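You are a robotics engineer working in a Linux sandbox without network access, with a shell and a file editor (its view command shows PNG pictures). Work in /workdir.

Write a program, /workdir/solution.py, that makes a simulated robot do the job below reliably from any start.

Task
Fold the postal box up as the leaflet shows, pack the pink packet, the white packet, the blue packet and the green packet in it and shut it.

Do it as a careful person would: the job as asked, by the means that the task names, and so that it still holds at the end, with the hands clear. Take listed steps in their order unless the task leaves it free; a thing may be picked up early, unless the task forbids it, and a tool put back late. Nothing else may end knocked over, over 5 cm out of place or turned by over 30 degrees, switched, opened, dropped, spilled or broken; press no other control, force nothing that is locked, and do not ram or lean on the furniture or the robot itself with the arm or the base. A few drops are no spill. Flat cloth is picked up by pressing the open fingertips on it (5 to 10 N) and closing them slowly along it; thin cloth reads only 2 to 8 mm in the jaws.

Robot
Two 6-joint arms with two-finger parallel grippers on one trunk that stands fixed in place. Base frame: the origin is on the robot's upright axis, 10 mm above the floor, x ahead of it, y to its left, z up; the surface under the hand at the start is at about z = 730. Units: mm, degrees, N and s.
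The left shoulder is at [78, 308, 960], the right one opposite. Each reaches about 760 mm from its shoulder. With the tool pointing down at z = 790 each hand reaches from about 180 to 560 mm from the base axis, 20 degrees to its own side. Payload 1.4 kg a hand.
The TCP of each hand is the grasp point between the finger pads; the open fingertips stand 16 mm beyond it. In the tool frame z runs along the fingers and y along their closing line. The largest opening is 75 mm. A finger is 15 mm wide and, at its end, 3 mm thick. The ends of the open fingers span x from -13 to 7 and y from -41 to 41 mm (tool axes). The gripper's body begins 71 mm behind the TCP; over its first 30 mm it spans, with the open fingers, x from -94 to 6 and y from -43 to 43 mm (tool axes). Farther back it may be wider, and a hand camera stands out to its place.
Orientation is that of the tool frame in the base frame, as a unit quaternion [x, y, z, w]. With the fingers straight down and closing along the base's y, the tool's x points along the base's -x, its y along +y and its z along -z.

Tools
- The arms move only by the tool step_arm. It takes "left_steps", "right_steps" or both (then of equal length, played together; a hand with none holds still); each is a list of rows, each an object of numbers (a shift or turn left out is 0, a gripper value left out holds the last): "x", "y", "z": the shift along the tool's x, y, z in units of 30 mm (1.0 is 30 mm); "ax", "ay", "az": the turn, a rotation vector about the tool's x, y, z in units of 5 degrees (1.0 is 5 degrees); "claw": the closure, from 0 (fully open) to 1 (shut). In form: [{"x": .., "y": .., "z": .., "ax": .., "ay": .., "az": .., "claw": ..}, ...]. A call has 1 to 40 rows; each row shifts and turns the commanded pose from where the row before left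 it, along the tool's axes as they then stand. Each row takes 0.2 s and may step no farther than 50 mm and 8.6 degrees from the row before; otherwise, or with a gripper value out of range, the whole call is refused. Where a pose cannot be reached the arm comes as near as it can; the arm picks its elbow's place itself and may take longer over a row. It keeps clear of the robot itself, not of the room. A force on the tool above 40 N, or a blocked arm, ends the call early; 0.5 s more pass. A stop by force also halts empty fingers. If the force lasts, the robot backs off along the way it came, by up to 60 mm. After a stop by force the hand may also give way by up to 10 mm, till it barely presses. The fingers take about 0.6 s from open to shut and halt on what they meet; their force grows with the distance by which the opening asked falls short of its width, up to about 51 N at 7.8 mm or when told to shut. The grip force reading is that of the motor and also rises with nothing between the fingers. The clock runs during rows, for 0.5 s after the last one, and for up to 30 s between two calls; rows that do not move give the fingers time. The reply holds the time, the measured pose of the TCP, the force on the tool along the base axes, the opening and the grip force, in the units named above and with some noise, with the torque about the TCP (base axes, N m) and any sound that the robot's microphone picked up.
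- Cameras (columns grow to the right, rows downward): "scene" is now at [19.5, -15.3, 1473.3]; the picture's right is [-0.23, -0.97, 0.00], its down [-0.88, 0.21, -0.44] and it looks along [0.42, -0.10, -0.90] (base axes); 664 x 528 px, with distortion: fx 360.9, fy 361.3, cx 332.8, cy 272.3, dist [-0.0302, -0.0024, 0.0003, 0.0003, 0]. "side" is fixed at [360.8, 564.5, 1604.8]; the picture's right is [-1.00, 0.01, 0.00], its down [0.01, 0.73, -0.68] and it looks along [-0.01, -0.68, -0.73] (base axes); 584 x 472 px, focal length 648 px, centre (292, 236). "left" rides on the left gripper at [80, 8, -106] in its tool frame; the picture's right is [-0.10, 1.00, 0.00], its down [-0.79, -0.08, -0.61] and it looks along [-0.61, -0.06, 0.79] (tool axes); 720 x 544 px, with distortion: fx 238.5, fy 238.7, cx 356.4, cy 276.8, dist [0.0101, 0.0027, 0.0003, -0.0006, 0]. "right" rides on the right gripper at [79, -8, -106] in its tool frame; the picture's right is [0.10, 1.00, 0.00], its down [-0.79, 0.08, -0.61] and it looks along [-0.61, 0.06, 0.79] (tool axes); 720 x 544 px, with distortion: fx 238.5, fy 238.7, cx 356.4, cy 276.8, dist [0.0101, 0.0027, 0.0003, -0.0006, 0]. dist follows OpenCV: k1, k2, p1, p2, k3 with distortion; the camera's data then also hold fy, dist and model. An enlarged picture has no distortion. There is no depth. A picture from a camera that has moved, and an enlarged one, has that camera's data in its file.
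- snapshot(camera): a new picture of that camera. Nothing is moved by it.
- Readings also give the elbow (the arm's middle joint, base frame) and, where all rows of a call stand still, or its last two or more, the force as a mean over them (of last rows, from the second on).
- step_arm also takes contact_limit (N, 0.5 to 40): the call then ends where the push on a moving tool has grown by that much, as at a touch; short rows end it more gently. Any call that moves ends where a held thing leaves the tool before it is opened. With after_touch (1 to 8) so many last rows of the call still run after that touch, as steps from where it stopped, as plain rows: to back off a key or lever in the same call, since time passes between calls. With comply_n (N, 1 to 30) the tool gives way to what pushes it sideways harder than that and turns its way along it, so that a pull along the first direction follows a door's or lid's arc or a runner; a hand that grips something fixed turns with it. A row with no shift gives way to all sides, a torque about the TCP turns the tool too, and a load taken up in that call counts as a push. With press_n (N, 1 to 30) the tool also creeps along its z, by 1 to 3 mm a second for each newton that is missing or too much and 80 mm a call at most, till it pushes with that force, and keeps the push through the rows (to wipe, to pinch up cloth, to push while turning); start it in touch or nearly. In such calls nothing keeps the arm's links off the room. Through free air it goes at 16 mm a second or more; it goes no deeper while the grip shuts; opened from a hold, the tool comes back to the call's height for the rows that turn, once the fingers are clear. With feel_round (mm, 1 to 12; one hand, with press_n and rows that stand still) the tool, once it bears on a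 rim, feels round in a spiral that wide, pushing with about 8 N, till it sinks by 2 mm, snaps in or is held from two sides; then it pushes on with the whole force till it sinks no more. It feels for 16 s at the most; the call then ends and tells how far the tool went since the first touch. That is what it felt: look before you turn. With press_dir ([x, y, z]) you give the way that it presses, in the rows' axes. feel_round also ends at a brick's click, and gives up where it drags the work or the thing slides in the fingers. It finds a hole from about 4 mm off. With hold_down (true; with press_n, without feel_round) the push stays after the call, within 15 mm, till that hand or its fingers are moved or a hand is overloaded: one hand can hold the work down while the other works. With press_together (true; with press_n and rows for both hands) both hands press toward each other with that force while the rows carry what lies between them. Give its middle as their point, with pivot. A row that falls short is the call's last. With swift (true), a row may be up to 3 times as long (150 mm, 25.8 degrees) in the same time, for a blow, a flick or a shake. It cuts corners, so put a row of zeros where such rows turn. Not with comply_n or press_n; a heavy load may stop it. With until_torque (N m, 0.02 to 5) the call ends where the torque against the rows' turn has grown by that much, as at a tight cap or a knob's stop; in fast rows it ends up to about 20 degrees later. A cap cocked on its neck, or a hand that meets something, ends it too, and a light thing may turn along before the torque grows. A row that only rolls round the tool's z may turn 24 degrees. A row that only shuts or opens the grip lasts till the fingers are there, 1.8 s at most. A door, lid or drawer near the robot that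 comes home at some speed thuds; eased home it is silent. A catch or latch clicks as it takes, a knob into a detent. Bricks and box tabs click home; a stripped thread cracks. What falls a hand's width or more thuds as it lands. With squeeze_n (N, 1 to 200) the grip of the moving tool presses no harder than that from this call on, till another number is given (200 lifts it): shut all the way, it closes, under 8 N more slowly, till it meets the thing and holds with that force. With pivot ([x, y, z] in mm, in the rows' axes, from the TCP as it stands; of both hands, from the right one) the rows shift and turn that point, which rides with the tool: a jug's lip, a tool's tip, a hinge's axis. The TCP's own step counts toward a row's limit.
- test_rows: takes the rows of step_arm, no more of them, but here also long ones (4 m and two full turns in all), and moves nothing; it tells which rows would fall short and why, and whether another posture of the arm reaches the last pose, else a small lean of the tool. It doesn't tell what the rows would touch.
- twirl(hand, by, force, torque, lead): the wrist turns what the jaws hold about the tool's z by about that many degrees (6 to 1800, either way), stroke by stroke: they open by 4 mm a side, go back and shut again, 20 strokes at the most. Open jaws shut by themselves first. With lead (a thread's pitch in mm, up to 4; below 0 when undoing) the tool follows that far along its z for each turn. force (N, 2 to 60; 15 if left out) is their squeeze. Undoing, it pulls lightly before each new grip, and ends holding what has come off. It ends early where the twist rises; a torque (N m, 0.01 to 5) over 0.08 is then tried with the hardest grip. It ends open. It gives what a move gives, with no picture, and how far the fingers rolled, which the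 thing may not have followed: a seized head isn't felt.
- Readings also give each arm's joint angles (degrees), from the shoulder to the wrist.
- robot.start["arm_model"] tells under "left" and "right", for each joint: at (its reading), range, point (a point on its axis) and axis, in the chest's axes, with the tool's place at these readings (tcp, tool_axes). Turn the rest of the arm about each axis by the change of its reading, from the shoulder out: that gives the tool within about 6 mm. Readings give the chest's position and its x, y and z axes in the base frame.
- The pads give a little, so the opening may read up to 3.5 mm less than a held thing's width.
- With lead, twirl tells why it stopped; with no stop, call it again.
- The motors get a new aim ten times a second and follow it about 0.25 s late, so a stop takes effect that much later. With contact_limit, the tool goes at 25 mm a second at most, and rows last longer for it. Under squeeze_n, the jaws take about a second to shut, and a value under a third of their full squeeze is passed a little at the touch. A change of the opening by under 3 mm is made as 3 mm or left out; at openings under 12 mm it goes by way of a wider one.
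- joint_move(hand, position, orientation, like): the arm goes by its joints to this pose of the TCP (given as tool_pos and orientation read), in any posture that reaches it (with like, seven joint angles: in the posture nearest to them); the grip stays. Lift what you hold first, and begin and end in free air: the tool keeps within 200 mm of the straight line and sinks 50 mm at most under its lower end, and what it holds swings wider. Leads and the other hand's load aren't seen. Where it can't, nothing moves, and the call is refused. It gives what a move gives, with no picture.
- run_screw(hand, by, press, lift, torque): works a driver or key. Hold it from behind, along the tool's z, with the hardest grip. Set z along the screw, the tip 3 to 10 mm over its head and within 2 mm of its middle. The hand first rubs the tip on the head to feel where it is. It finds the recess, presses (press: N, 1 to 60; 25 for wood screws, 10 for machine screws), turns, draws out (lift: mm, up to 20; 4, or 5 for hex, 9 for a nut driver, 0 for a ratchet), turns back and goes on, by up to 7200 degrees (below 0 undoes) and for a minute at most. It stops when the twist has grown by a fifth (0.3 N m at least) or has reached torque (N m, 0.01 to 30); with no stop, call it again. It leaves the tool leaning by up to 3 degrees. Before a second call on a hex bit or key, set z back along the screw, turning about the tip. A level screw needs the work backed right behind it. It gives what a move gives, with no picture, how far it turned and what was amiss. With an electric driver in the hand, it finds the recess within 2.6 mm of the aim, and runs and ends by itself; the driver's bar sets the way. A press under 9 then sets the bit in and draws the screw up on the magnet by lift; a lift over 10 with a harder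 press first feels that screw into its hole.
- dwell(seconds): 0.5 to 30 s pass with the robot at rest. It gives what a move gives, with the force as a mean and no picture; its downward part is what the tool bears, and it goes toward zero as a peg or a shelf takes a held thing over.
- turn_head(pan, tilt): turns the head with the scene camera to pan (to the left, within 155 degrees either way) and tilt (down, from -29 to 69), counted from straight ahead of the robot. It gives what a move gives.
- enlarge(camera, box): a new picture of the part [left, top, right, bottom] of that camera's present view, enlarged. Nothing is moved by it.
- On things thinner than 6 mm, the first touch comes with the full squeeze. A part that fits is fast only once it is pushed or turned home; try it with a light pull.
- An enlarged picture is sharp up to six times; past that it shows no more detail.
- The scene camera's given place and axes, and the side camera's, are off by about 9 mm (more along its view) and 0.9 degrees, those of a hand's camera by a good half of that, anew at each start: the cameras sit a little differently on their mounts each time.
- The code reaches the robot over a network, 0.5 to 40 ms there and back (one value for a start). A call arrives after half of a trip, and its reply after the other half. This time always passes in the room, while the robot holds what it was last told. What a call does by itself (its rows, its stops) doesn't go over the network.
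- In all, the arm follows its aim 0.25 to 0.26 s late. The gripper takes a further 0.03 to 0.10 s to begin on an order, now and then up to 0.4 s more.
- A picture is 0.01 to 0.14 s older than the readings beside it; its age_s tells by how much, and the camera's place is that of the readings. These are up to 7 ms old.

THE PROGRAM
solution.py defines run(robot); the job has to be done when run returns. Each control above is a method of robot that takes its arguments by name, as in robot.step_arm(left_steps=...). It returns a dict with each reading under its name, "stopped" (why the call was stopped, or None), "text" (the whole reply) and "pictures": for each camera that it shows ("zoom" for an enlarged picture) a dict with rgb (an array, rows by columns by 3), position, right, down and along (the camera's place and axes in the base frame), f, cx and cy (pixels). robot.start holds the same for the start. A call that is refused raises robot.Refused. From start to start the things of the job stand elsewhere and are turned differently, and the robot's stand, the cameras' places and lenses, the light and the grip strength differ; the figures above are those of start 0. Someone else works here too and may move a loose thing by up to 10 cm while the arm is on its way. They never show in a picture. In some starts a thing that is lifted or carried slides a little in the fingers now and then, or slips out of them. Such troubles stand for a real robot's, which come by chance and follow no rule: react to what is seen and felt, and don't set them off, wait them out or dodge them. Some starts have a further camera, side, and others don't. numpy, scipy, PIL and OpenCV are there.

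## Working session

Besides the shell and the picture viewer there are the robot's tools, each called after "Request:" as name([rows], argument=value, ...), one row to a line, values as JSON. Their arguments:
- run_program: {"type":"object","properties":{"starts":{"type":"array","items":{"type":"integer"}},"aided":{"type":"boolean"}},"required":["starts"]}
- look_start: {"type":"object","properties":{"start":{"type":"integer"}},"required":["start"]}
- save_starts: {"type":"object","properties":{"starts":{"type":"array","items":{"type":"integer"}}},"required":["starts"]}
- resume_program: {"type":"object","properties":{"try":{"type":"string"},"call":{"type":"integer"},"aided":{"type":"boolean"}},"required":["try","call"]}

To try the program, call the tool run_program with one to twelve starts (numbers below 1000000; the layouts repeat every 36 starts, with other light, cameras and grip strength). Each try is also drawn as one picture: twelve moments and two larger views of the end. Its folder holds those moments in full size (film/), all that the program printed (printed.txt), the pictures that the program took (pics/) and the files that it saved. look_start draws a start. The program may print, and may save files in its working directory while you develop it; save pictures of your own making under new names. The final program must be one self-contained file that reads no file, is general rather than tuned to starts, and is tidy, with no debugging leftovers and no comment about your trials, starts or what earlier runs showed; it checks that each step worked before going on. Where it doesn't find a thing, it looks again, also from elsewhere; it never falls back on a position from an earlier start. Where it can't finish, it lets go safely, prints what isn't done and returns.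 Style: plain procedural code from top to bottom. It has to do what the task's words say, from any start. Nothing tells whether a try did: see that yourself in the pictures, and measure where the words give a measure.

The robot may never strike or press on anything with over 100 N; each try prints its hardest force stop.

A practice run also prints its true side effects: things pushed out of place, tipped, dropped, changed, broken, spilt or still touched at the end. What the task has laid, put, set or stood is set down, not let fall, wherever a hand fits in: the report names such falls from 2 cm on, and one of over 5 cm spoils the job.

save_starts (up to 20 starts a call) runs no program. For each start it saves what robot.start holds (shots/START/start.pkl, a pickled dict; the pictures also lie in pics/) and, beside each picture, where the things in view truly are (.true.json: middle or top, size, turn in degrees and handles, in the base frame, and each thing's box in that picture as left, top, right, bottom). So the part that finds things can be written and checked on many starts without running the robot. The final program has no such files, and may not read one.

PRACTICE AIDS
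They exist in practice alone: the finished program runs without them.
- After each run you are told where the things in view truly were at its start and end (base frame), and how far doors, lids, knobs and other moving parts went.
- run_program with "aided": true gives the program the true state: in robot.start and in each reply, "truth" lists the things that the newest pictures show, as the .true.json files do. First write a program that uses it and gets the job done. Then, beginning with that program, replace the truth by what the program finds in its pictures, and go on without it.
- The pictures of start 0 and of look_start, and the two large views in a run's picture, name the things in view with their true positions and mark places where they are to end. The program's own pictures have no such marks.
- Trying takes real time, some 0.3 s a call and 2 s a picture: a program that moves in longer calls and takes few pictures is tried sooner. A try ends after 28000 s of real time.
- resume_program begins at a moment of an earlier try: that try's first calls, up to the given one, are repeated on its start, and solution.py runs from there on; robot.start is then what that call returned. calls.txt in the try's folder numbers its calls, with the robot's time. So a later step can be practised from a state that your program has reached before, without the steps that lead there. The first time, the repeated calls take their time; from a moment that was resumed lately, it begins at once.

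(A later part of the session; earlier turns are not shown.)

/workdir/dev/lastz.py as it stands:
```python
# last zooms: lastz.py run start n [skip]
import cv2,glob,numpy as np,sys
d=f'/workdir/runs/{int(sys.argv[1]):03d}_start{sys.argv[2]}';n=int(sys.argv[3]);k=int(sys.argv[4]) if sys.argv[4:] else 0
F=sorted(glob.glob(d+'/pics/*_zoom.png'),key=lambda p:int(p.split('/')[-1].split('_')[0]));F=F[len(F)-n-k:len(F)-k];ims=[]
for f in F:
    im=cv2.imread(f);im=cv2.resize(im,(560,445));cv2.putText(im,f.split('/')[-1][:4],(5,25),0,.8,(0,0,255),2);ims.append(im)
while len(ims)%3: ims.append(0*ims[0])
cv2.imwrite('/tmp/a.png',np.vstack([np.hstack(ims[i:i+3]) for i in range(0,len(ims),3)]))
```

View /tmp/a433.png

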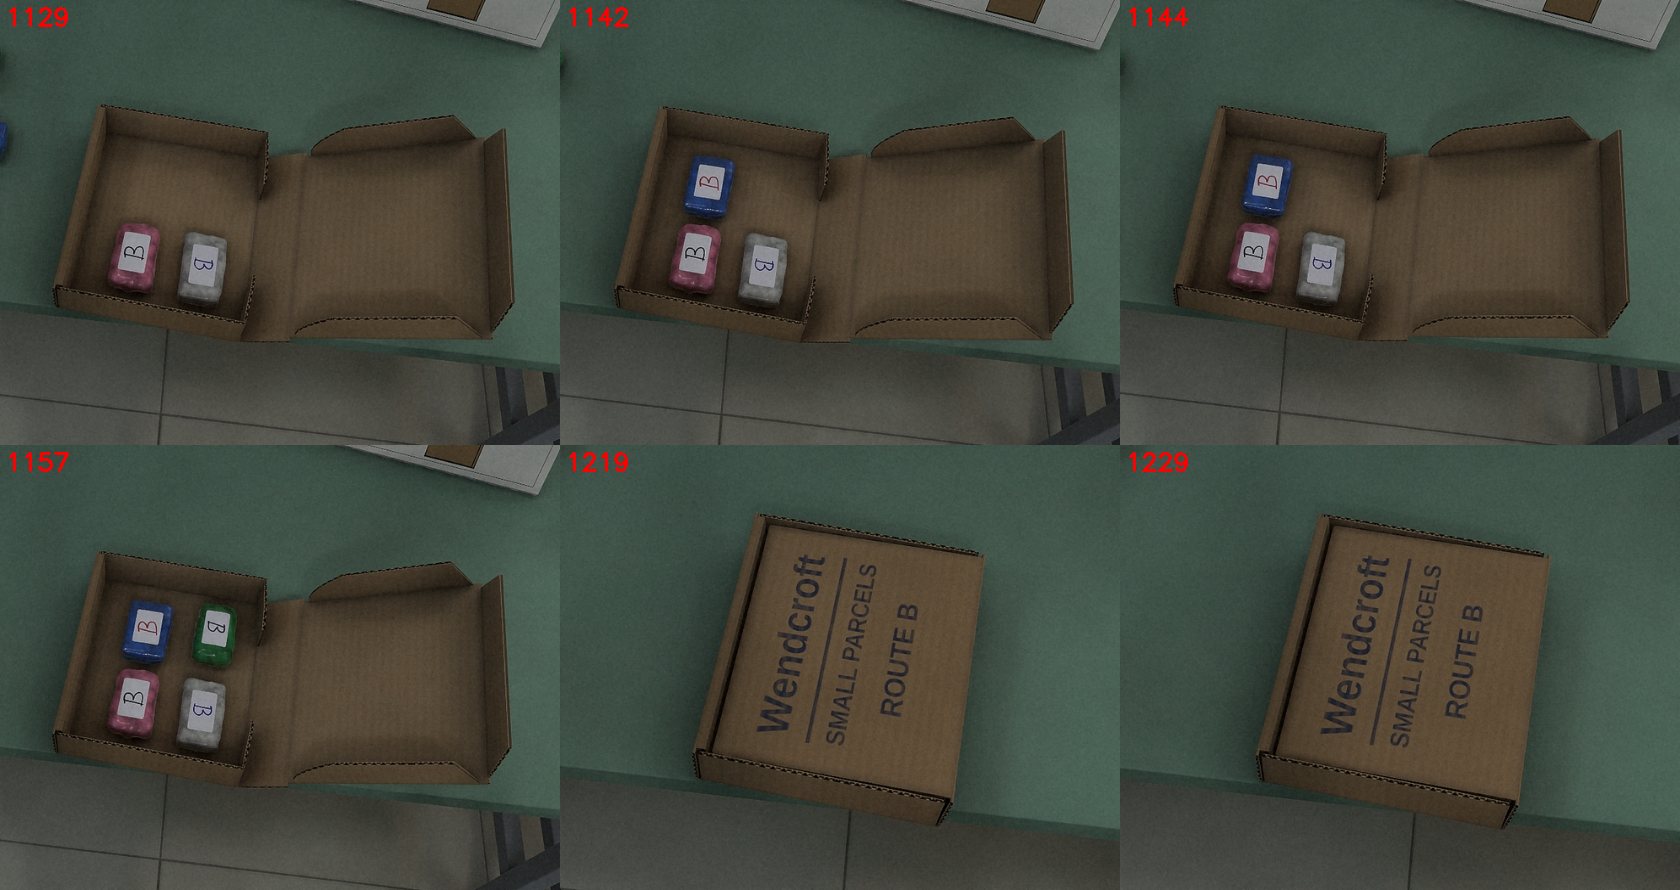

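View /tmp/a438.png

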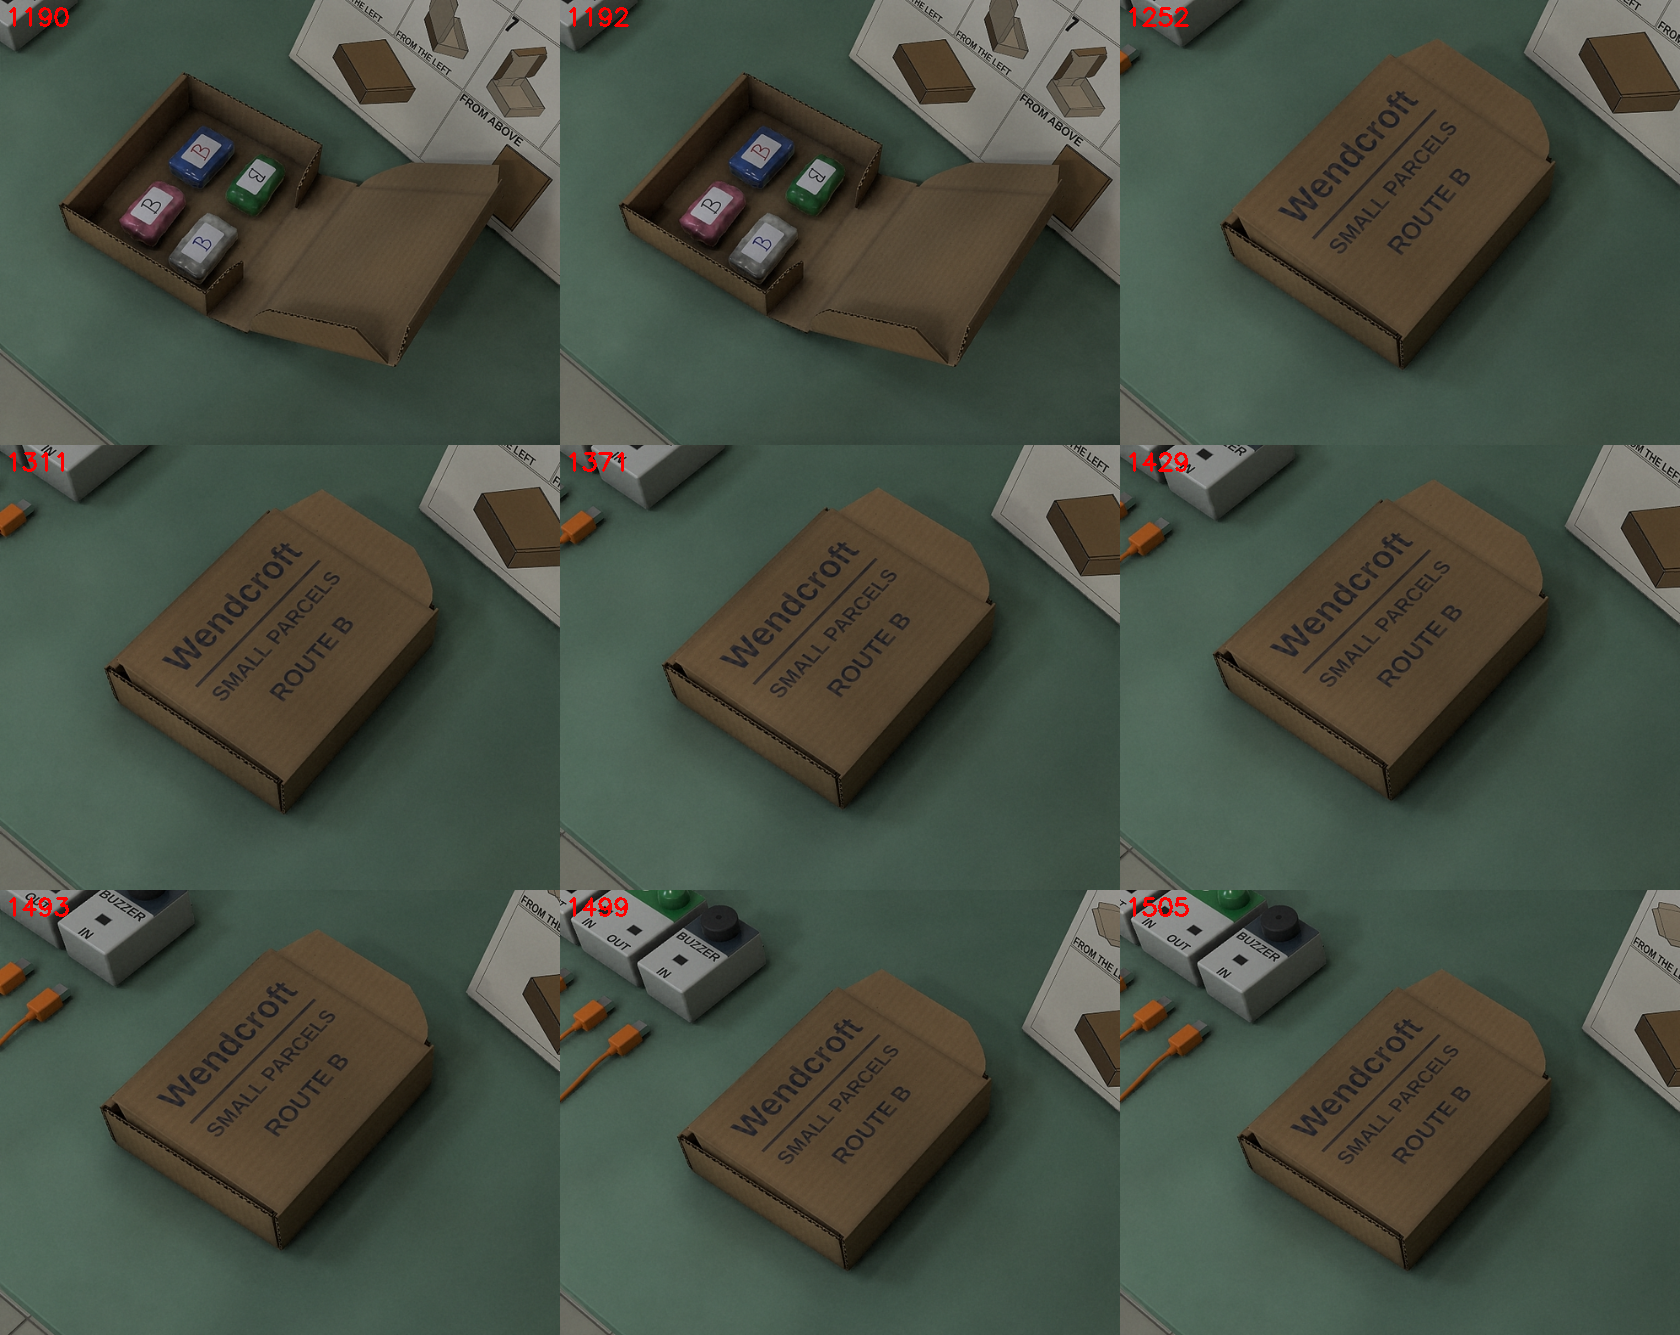

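```bash
cd /workdir && cat runs/152_start438/printed.txt | tail -40; ls runs/152_start438; grep -n "def fold_lid_parts" -A60 solution.py
```

```text
Stopped because the arms find no room for the next step. Not done: shut the lid.
calls.txt
film
film.png
pics
printed.txt
solution.py
2231:def fold_lid_parts():
2232-    """The wings and the flap are creased while the lid still lies flat, where it can be pressed on."""
2233-    fold_up("flap", 55, 63)
2234-    for name in ("right wing", "left wing"):
2235-        fold_up(name, 86, 95)
2236-
2237-
2238-def fold_back():
2239-    """The lid is hoisted until a fingertip has room under it, and then pushed up. An ear that wedges the wall makes the lid bend instead."""
2240-    holds = floor_holds(grid((0, 20, 45), (-30, 0, 30)), 14, {"back": 90, "lid": 18})
2241-    for tries in range(7):
2242-        back, lid = S["folds"]["back"], S["folds"]["lid"]
2243-        for name in ("left back ear", "right back ear"):
2244-            fold_ear(name, -11 if back > 14 else 3 if lid > back + 15 else -1.5)
2245-        if back > 20 - tries:
2246-            return
2247-        if carry(crease_frame("lid"), (0, 155, 0))[2] < 38 - 2 * tries:
2248-            moves = hoist_moves(42)
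2249-            lead_panel(arrange(lambda: choose(moves, holds), 15))
2250-            S["folds"].update(back=9, lid=7)
2251-        elif lid > back + 15:
2252-            moves, far_holds = scoop_moves(), floor_holds(grid((40, 46), (-40, 0, 40)), 16, {"back": 80, "lid": 42})
2253-            push(arrange(lambda: choose(moves, far_holds), 0))
2254-            S["folds"].update(back=32, lid=34)
2255-        else:
2256-            moves = back_moves()
2257-            push(arrange(lambda: choose(moves, holds), 0))
2258-            S["folds"]["back"] = 27
2259-        look("back", "lid", others=[{"back": 5, "lid": 30}])
2260-    raise GiveUp("the back wall does not come up")
2261-
2262-
2263-def pack(name):
2264-    """A packet that cannot be carried into the box from where it lies is laid elsewhere first, or drawn nearer if no hand can take it."""
2265-    for _ in range(12):
2266-        look("back")
2267-        look_at_packets()
2268-        if is_packed(name):
2269-            return
2270-        if move := try_arrange(lambda: choose(carry_moves(name, free_slots(name), (0,))), 5, name):
2271-            carry_packet(move)
2272-        elif move := try_arrange(lambda: choose(take_moves(name)), -45, name) and fetch_move(name):
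2273-            carry_packet(move)
2274-        elif move := try_arrange(lambda: choose(draw_moves(name)), 5, name):
2275-            draw_packet(move)
2276-        else:
2277-            return
2278-
2279-
2280-def pack_all():
2281-    """A packet that cannot be got at waits until the others are out of its way."""
2282-    for _ in range(3):
2283-        for name in PACKETS:
2284-            if not is_packed(name):
2285-                pack(name)
2286-    if left := [name for name in PACKETS if not is_packed(name)]:
2287-        raise GiveUp(f"no hand gets the {' or the '.join(left)} packet into the box")
2288-
2289-
2290-def shut_lid():
2291-    """Once the flap is behind the front wall, the lid is pressed home until it lies level."""
```

```bash
cd /workdir && python3 dev/lastz.py 152 438 12 14 && cp /tmp/a.png /tmp/b438.png; grep -n "def shut_lid" -A90 solution.py
```

```text
2290:def shut_lid():
2291-    """Once the flap is behind the front wall, the lid is pressed home until it lies level."""
2292-    for _ in range(7):
2293-        if S["folds"]["back"] + S["folds"]["lid"] < 164:
2294-            swings = swing_moves(), stop_holds(1, {"back": 90, "lid": 62})
2295-            tucks = tuck_moves(), stop_holds(-1, {"back": 90, "lid": 62})
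2296-            shut(swing := arrange(lambda: plan_shutting(swings, tucks), 5))
2297-            S["shunned"].append((swing["tuck"]["hand"], swing["tuck"]["path"][5]))
2298-            look("back", "lid", "flap", others=[AJAR])
2299-        else:
2300-            presses = floor_holds(grid([50], (-20, 0, 20)), 6, height=44)
2301-            take_hold(press := arrange(lambda: choose(presses), 0))
2302-            level = tip_pose(press["hand"])[2, 3] < 55
2303-            leave_hold(press)
2304-            look("lid", "left wing", "right wing", others=[AJAR])
2305-            if level and S["folds"]["back"] + S["folds"]["lid"] > 175.5 and min(S["folds"]["left wing"], S["folds"]["right wing"]) > 35:
2306-                return
2307-    raise GiveUp("the lid does not stay shut")
2308-
2309-
2310-def let_go():
2311-    """Open the hands, and take them up and away. One that is hemmed in is first drawn back along its fingers."""
2312-    for hand in SIDE:
2313-        try:
2314-            set_jaws(hand, min(S["width"][hand] + 20, 75))
2315-            if tip_pose(hand)[2, 3] < 120:
2316-                slide(hand, shift(0, 0, 60) @ tip_pose(hand), 8)
2317-            if find_way(hand, PARKED, 12) is None:
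2318-                slide(hand, tip_pose(hand) @ shift(0, 0, -50), 8)
2319-            park(hand)
2320-        except (GiveUp, S["robot"].Refused) as trouble:
2321-            print(f"The {hand} arm stays where it is: {trouble}")
2322-
2323-
2324-def persevere(step):
2325-    """A step that fails is begun anew after a fresh look at the box, shunning the postures in which it went wrong."""
2326-    S["shunned"] = []
2327-    for _ in range(2):
2328-        with suppress(GiveUp, S["robot"].Refused):
2329-            return step()
2330-        let_go()
2331-        look(*(name for name, angle in S["seen"].items() if abs(S["folds"][name] - angle) > 10))
2332-    return step()
2333-
2334-
2335-def list_steps():
2336-    return [("fold the sides up", fold_sides),
2337-            *[(f"fold the {name} in", partial(fold_ear, name)) for name in ("left front ear", "right front ear", "left back ear", "right back ear")],
2338-            ("roll the front wall over the ears", fold_front),
2339-            ("fold the lid's flap and wings", fold_lid_parts),
2340-            ("fold the back wall up", fold_back),
2341-            ("pack the packets", pack_all),
2342-            ("shut the lid", shut_lid)]
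2343-
2344-
2345-def run(robot):
2346-    steps = list_steps()
2347-    try:
2348-        survey(robot)
2349-        while steps:
2350-            persevere(steps[0][1])
2351-            del steps[0]
2352-        print("The box is folded, packed and shut.")
2353-    except (GiveUp, robot.Refused) as trouble:
2354-        let_go()
2355-        print(f"Stopped because {trouble}. Not done: " + ", ".join(words for words, _ in steps) + ".")
```

View /tmp/b438.png

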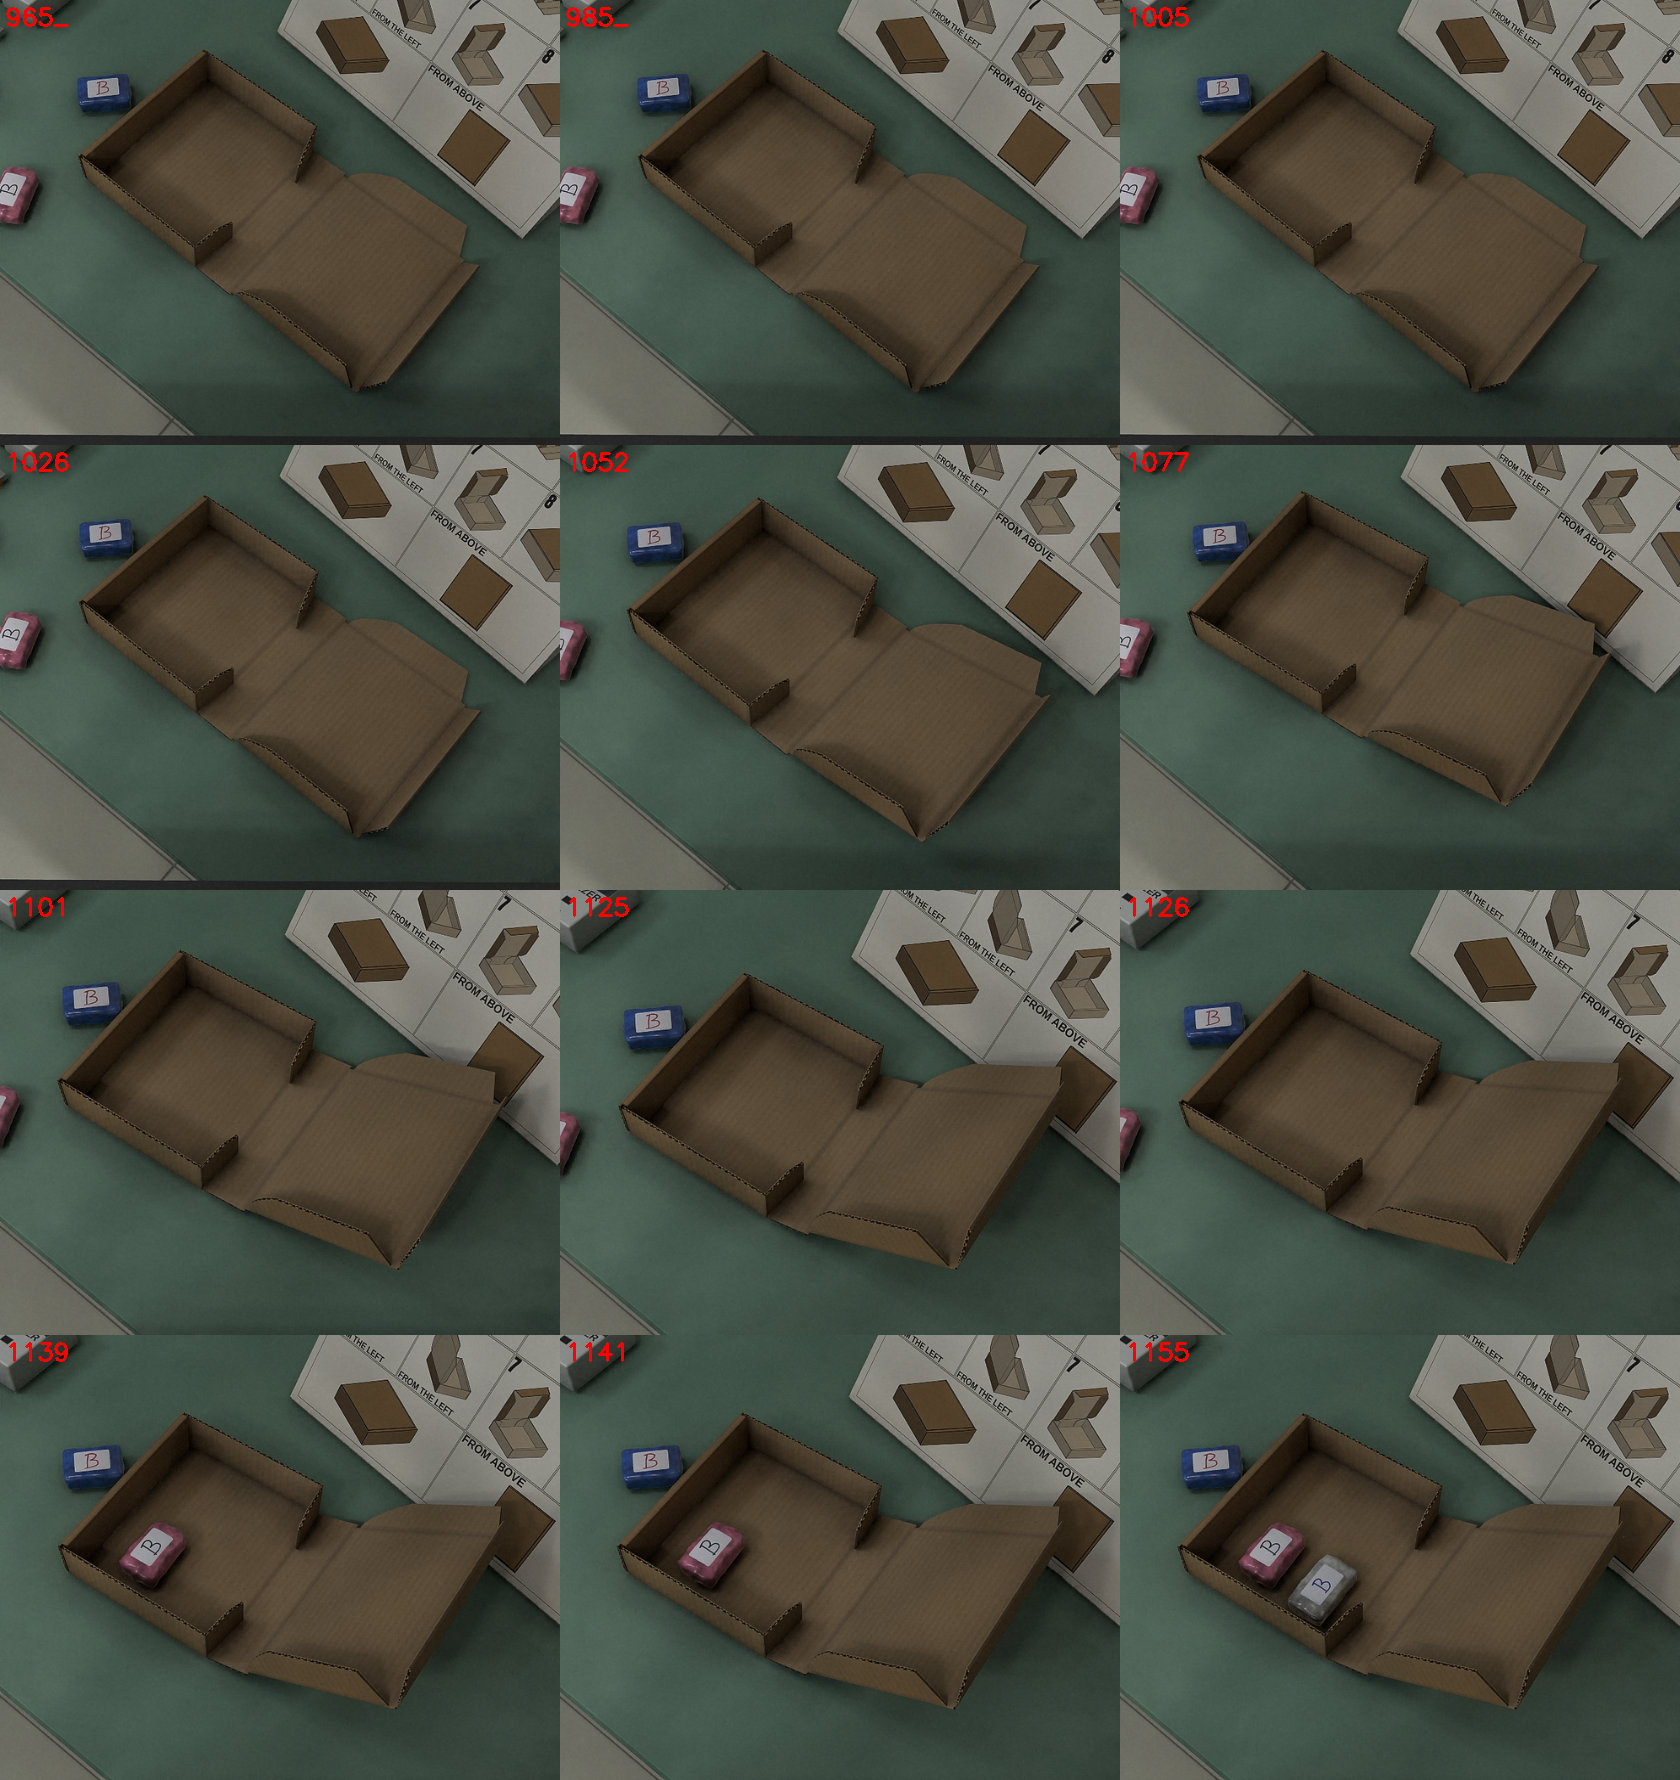

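```bash
cd /workdir && grep -n "def fold_up" -A32 solution.py; grep -n "^def look(" -A50 solution.py; sed -n 860,1060p runs/152_start438/calls.txt | cut -c1-150 | grep -v step_arm | head -60
```

```text
2132:def fold_up(name, least, wanted):
2133-    """Lift a panel off the table and over-bend it until it stays at about the wanted angle."""
2134-    misses = 0
2135-    for _ in range(24):
2136-        if (now := S["folds"][name]) >= least:
2137-            return
2138-        if now < 29 + 5 * (misses % 3):
2139-            moves = with_less_roll(partial(lift_moves, name, (-1.6, -1.2, -2.6)[misses % 3]), 44)
2140-            lift(move := {**arrange(lambda: choose(moves)), "seat": misses % 2 and now < 10})
2141-            S["folds"][name] = 0.75 * now + 18
2142-        else:
2143-            moves = with_less_roll(partial(nip_moves, name, min(wanted / 0.6 + 18 + 6 * misses, 150 if "side" in name else 175)), 36)
2144-            nip(move := {**arrange(lambda: choose(moves)), "linger": 6 * ("side" in name and now > 45)})
2145-            S["folds"][name] = max(springs_back_to(move["folds"][name].max() - 9), now)
2146-        look(name)
2147-        misses = 0 if S["folds"][name] > now + 8 else misses + 1
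2148-        least -= 1.5 * (now > 0.8 * least and misses > 0)
2149-        if misses > 1:
2150-            S["shunned"].append((move["hand"], move["path"][2]))
2151-        if misses % 3 == 2 and min(S["folds"][name], twin_angle(name)) > 4:
2152-            S["folds"][name] = twin_angle(name)
2153-    raise GiveUp(f"the {name} does not stay up")
2154-
2155-
2156-def fold_ear(name, more=0):
2157-    """Push or twist an ear in, whichever suits the arms better. A back ear has to go farther, or its corner wedges the rising wall."""
2158-    least, end = (81 + more, 157) if "back" in name else (70 + more, 147)
2159-    for tries in range(8):
2160-        if (now := S["folds"][name]) > least - tries ** 2 / 4:
2161-            return
2162-        end = min(end + 4 * (now > 64), 163)
2163-        holds = floor_holds(grid((-170, -50, 50, 120), (-40, 40)), 16 if tries or now > 30 else 10)
2164-        pushes = ear_moves(name, end)
1118:def look(*moved, others=()):
1119-    """Park the arms, and measure where the box stands and how far the named creases are folded, starting from the
1120-    folds expected, those last seen and any others given. A box that is not where it was left is sought in the whole view."""
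1121-    park(*SIDE)
1122-    guesses = [S["folds"]]
1123-    for folds in ({**S["folds"], **some} for some in (*others, S["seen"])):
1124-        if all(max(abs(folds[name] - guess[name]) for name in folds) > 15 for guess in guesses):
1125-            guesses.append(folds)
1126-    for far in (0, 60, 120, 200):
1127-        if far:
1128-            picture = scene_picture()
1129-            around = grid(np.arange(-far, far + 1, 20), np.arange(-far, far + 1, 20), np.arange(-40, 41, 10))
1130-            shift_box(search_box(picture, colour_maps(picture), flat_numbers(S["box"]) + around)[0])
1131-        picture = box_picture()
1132-        maps, fits = colour_maps(picture), []
1133-        for S["folds"] in guesses:
1134-            fits.append(fit_box(picture, maps, moved))
1135-        _, box, S["folds"] = max(fits, key=lambda fit: fit[0])
1136-        S["seen"] = dict(S["folds"])
1137-        strayed = norm(flat_numbers(inv(S["box"]) @ box) * (1, 1, 3))
1138-        shift_box(box)
1139-        in_sight = np.mean(outline_at(S["box"])[0, :, 0] > HIDDEN_UP_TO)
1140-        agreement = search_box(picture, maps, flat_numbers(S["box"])[None])[1] / max(in_sight, 0.45)
1141-        if agreement > 0.7 and strayed < 35:
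1142-            return
1143-    if agreement < 0.35:
1144-        raise GiveUp("the box is not to be made out")
1145-
1146-
1147-def spot_packets(camera, names, least=0.5):
1148-    """Note where a camera sees the named packets. Gives those that it misses. Of two that are seen in one place, the likelier counts."""
1149-    picture = S["robot"].snapshot(camera=camera)["pictures"][camera]
1150-    maps, missed = colour_maps(picture), list(names)
1151-    finds = {name: search_packet(picture, camera_pose(camera), maps, name) for name in names}
1152-    for name, (pose, agreement) in sorted(finds.items(), key=lambda find: -find[1][1]):
1153-        if agreement > least and all(norm((pose - other)[:3, 3]) > 30 for key, other in S["packets"].items() if key not in missed):
1154-            S["packets"][name] = pose
1155-            missed.remove(name)
1156-    return missed
1157-
1158-
1159-def look_at_packets():
1160-    """A packet that is hidden from the scene camera, and was not laid in the box, is sought with the hands' cameras."""
1161-    park(*SIDE)
1162-    missed = [name for name in spot_packets("scene", PACKETS) if name not in S["packets"] or not is_packed(name)]
1163-    for hand in SIDE:
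1164-        for q in view_poses(hand)[::2] if missed else ():
1165-            if missed and try_travel(hand, q):
1166-                missed = spot_packets("scene", spot_packets(hand, missed))
1167-        park(hand)
1168-    if lost := set(missed) - set(S["packets"]):
867 1781.3 s enlarge
887 1816.6 s enlarge
907 1850.3 s enlarge
927 1886.2 s enlarge
947 1921.5 s enlarge
967 1955.2 s enlarge
993 2006.9 s enlarge
1017 2065.8 s enlarge
1041 2113.2 s enlarge
```

```bash
cd /workdir && python3 dev/lastz.py 152 438 12 21 && cp /tmp/a.png /tmp/b438.png; ls dev | head -100
```

```text
a.png
an
b.png
base0.py
build.py
c.png
cal25.pkl
cal25b.pkl
cases.py
do
dry.py
dryall
e_.py
ed.py
ends.py
exp.py
fakesurvey.py
final_144.py
final_152.py
h_fold_earpush.py
h_fold_hook.py
harness.py
hinges.py
k_job_earpush.py
kin0.py
lastz.py
looks.py
m0.png
m1.png
m2.png
modes
mont.py
o
ortho.py
ov.py
ov2.py
q_.py
rebuild.py
rect.py
s
src_063
src_088
src_090
src_094
src_098
src_108
src_109
src_110
src_112
src_115
src_120
src_139
src_140
src_143
src_152
steps.py
summ.py
sv_0.pkl
sv_1.pkl
sv_10.pkl
sv_11.pkl
sv_12.pkl
sv_13.pkl
sv_14.pkl
sv_15.pkl
sv_16.pkl
sv_17.pkl
sv_18.pkl
sv_19.pkl
sv_2.pkl
sv_20.pkl
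sv_21.pkl
sv_22.pkl
sv_23.pkl
sv_24.pkl
sv_25.pkl
sv_26.pkl
sv_27.pkl
sv_28.pkl
sv_29.pkl
sv_3.pkl
sv_30.pkl
sv_31.pkl
sv_32.pkl
sv_33.pkl
sv_34.pkl
sv_35.pkl
sv_4.pkl
sv_5.pkl
sv_6.pkl
sv_7.pkl
sv_8.pkl
sv_9.pkl
t.py
t1.py
t2.py
t3.py
t_back.py
t_calls.py
t_crease.py
```

View /tmp/b438.png

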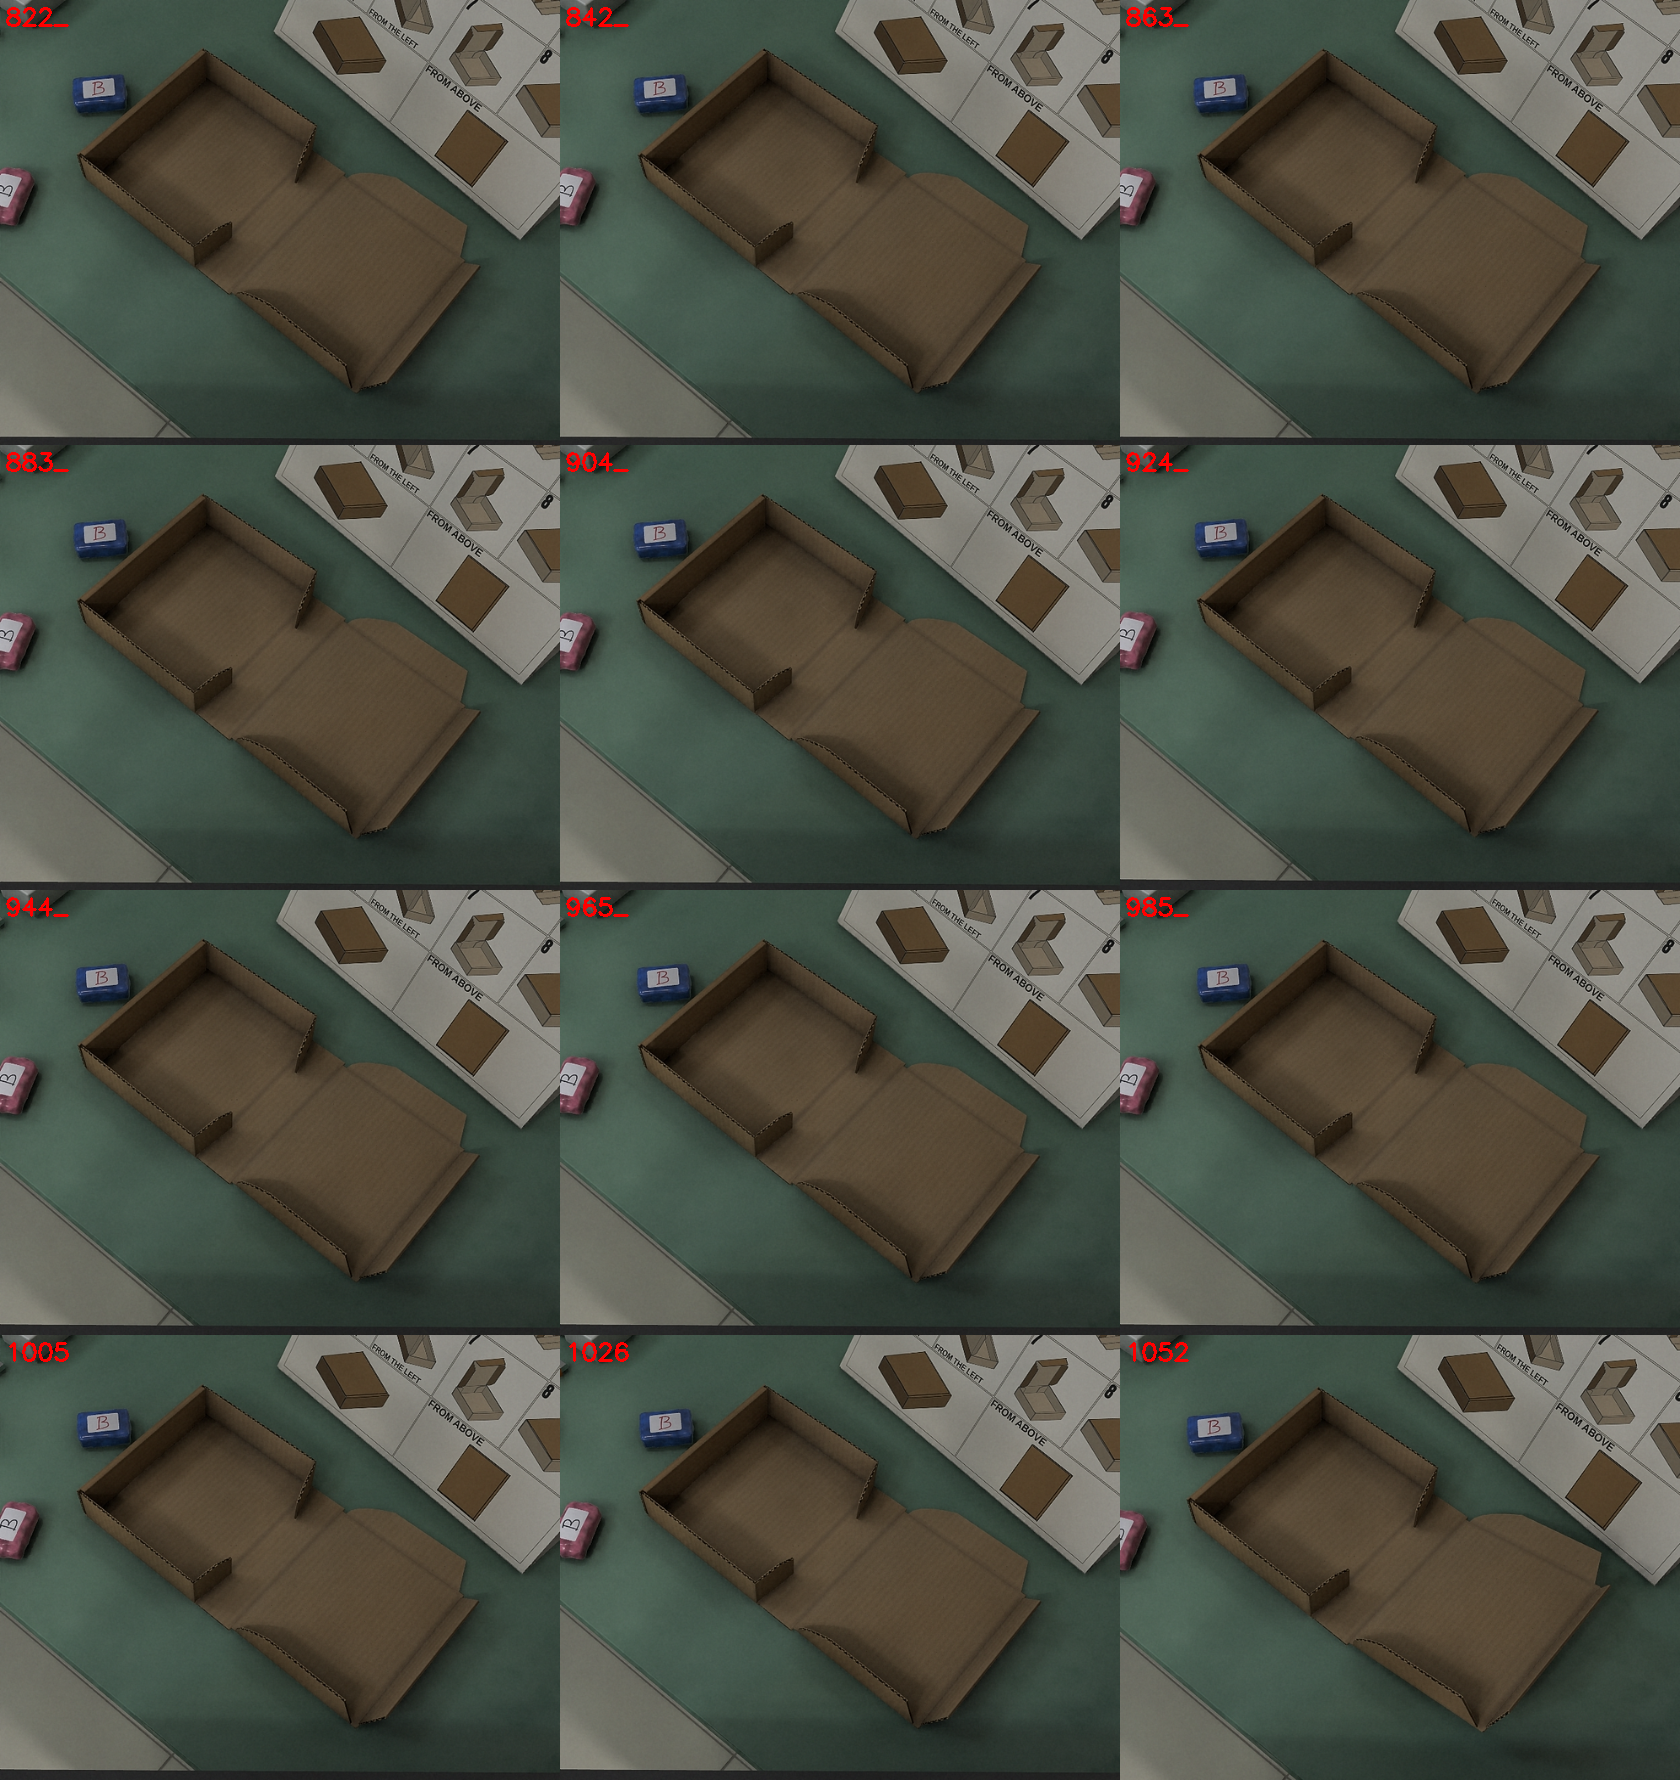

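```bash
cd /workdir && grep -n "def twin_angle" -A14 solution.py; grep -n "^def fit_box" -B2 -A75 solution.py; grep -n "twin" solution.py; sed -n 925,968p runs/152_start438/calls.txt | cut -c1-160; grep -n enlarge runs/152_start438/calls.txt | awk '{print $1,$2}' | tr '\n' ';'
```

```text
2126:def twin_angle(name):
2127-    """The other angle at which a panel shows the scene camera much the same outline."""
2128-    _, out, up = carry(inv(S["box"] @ crease_frame(name)), S["scene"][:3, 3])
2129-    return S["folds"][name] - 2 * np.degrees(np.arctan2(out, up))
2130-
2131-
2132-def fold_up(name, least, wanted):
2133-    """Lift a panel off the table and over-bend it until it stays at about the wanted angle."""
2134-    misses = 0
2135-    for _ in range(24):
2136-        if (now := S["folds"][name]) >= least:
2137-            return
2138-        if now < 29 + 5 * (misses % 3):
2139-            moves = with_less_roll(partial(lift_moves, name, (-1.6, -1.2, -2.6)[misses % 3]), 44)
2140-            lift(move := {**arrange(lambda: choose(moves)), "seat": misses % 2 and now < 10})
1078-
1079-
1080:def fit_box(picture, maps, moved):
1081-    """Seek the moved creases' angles over their whole range, and refine the other folds and the box's place.
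1082-    Gives the likeness reached, the box's pose and the folds."""
1083-    box = search_box(picture, maps, flat_numbers(S["box"]) + grid((-20, 0, 20), (-20, 0, 20), (-6, 0, 6)))[0]
1084-    card, edges = maps["card"] - maps["table"] - maps["white"], edge_map(picture, maps)
1085-    view, expected = inv(S["scene"]) @ box, S["folds"]
1086-    best = {"x": 0.0, "y": 0.0, "yaw": 0.0, **expected}
1087-
1088-    def misfit(values, names):
1089-        state = plausible({**best, **dict(zip(names, values))})
1090-        surprise = np.log1p(np.square([state[name] - angle for name, angle in expected.items()]) / 25).sum()
1091-        return 3 * surprise - likeness(picture, card, edges, pose_stack(view @ flat_pose(state["x"], state["y"], state["yaw"]), state))
1092-
1093-    def seek(bounds, crowd, rounds):
1094-        start = [np.clip(best[name], low + 0.01, high - 0.01) for name, (low, high) in bounds.items()]
1095-        found = differential_evolution(misfit, list(bounds.values()), (list(bounds),), "randtobest1bin", rounds, crowd, tol=0,
1096-                                       mutation=(0.4, 0.9), recombination=0.9, seed=0, polish=False, x0=start)
1097-        best.update(zip(bounds, found.x))
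1098-        return found.x - start
1099-
1100-    def near(**spreads):
1101-        return {name: (best[name] - spread, best[name] + spread) for name, spread in spreads.items()}
1102-
1103-    for far in (20, 8, 5):
1104-        seek(near(x=far, y=far / 2, yaw=far / 6), 5, 13)
1105-        if 3 < best["back"] < 70:
1106-            seek(near(x=far / 2 + 5, y=3, yaw=2, back=far / 3 + 2, lid=3), 6, 22)
1107-        for name, angle in expected.items():
1108-            if angle > 3 and name not in (*moved, "top"):
1109-                best[name] = min(angle + np.arange(-15, 16, 1.5), key=lambda value: misfit([value], [name]))
1110-        if moved:
1111-            seek({name: np.subtract((0, 115), best["top"]) if name == "inner" else (0, 96 if "ear" in name else 112)
1112-                  for name in moved}, 30, 2 + 3 * min(len(moved), 2) ** 2)
1113-        if norm(seek(near(x=6, y=3, yaw=1, **dict.fromkeys(moved, 12)), 4, 10 + 8 * len(moved))[:2]) < 1.5:
1114-            break
1115-    return -misfit((), ()), box @ flat_pose(best["x"], best["y"], best["yaw"]), plausible({name: max(best[name], 0) for name in expected})
1116-
1117-
1118-def look(*moved, others=()):
1119-    """Park the arms, and measure where the box stands and how far the named creases are folded, starting from the
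1120-    folds expected, those last seen and any others given. A box that is not where it was left is sought in the whole view."""
1121-    park(*SIDE)
1122-    guesses = [S["folds"]]
1123-    for folds in ({**S["folds"], **some} for some in (*others, S["seen"])):
1124-        if all(max(abs(folds[name] - guess[name]) for name in folds) > 15 for guess in guesses):
1125-            guesses.append(folds)
1126-    for far in (0, 60, 120, 200):
1127-        if far:
1128-            picture = scene_picture()
1129-            around = grid(np.arange(-far, far + 1, 20), np.arange(-far, far + 1, 20), np.arange(-40, 41, 10))
1130-            shift_box(search_box(picture, colour_maps(picture), flat_numbers(S["box"]) + around)[0])
1131-        picture = box_picture()
1132-        maps, fits = colour_maps(picture), []
1133-        for S["folds"] in guesses:
1134-            fits.append(fit_box(picture, maps, moved))
1135-        _, box, S["folds"] = max(fits, key=lambda fit: fit[0])
1136-        S["seen"] = dict(S["folds"])
1137-        strayed = norm(flat_numbers(inv(S["box"]) @ box) * (1, 1, 3))
1138-        shift_box(box)
1139-        in_sight = np.mean(outline_at(S["box"])[0, :, 0] > HIDDEN_UP_TO)
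1140-        agreement = search_box(picture, maps, flat_numbers(S["box"])[None])[1] / max(in_sight, 0.45)
1141-        if agreement > 0.7 and strayed < 35:
1142-            return
1143-    if agreement < 0.35:
1144-        raise GiveUp("the box is not to be made out")
1145-
1146-
1147-def spot_packets(camera, names, least=0.5):
1148-    """Note where a camera sees the named packets. Gives those that it misses. Of two that are seen in one place, the likelier counts."""
1149-    picture = S["robot"].snapshot(camera=camera)["pictures"][camera]
1150-    maps, missed = colour_maps(picture), list(names)
1151-    finds = {name: search_packet(picture, camera_pose(camera), maps, name) for name in names}
1152-    for name, (pose, agreement) in sorted(finds.items(), key=lambda find: -find[1][1]):
1153-        if agreement > least and all(norm((pose - other)[:3, 3]) > 30 for key, other in S["packets"].items() if key not in missed):
1154-            S["packets"][name] = pose
1155-            missed.remove(name)
2126:def twin_angle(name):
2151:        if misses % 3 == 2 and min(S["folds"][name], twin_angle(name)) > 4:
2152:            S["folds"][name] = twin_angle(name)
925 1882.9 s step_arm
926 1886.2 s step_arm
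927 1886.2 s enlarge
928 1891.3 s step_arm
929 1894.8 s step_arm
930 1896.3 s step_arm
931 1898.3 s step_arm
932 1899.8 s step_arm
933 1900.9 s step_arm
934 1902.0 s step_arm
935 1903.1 s step_arm
936 1904.2 s step_arm
937 1905.3 s step_arm
938 1907.0 s step_arm
939 1908.1 s step_arm
940 1909.7 s step_arm
941 1911.3 s step_arm
942 1912.5 s step_arm
943 1914.6 s step_arm
944 1915.8 s step_arm
945 1917.9 s step_arm
946 1921.5 s step_arm
947 1921.5 s enlarge
948 1926.1 s step_arm
949 1929.4 s step_arm
950 1930.9 s step_arm
951 1932.8 s step_arm
952 1934.3 s step_arm
953 1935.5 s step_arm
954 1936.6 s step_arm
955 1937.7 s step_arm
956 1938.8 s step_arm
957 1939.9 s step_arm
958 1941.0 s step_arm
959 1942.2 s step_arm
960 1943.8 s step_arm
961 1944.9 s step_arm
962 1946.5 s step_arm
963 1948.6 s step_arm
964 1949.7 s step_arm
965 1951.9 s step_arm
966 1955.2 s step_arm
967 1955.2 s enlarge
968 1960.7 s step_arm
6:6 13.1;82:82 136.8;101:101 168.7;119:119 200.3;137:137 233.5;157:157 266.6;178:178 310.0;188:188 338.3;205:205 370.3;223:223 403.4;241:241 436.4;261:261 468.6;282:282 510.1;305:305 602.4;330:330 654.2;354:354 698.3;377:377 744.4;402:402 834.3;427:427 889.6;445:445 928.5;455:455 988.5;480:480 1031.8;489:489 1081.4;514:514 1127.8;569:569 1224.5;587:587 1272.8;605:605 1304.7;625:625 1334.5;635:635 1367.5;653:653 1401.0;671:671 1437.7;691:691 1472.2;711:711 1507.8;727:727 1540.9;747:747 1575.2;767:767 1611.8;787:787 1645.8;807:807 1679.0;827:827 1714.4;847:847 1748.7;867:867 1781.3;887:887 1816.6;907:907 1850.3;927:927 1886.2;947:947 1921.5;967:967 1955.2;993:993 2006.9;1017:1017 2065.8;1041:1041 2113.2;1064:1064 2168.7;1065:1065 2188.3;1078:1078 2225.4;1080:1080 2229.8;1094:1094 2271.7;1096:1096 2275.6;1109:1109 2312.7;1111:1111 2316.3;1125:1125 2364.4;1127:1127 2367.9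;1129:1129 2371.5;1131:1131 2374.9;1191:1191 2471.2;1249:1249 2592.5;1308:1308 2706.0;1365:1365 2817.7;1428:1428 2935.2;1434:1434 3027.1;1440:1440 3117.6;
```

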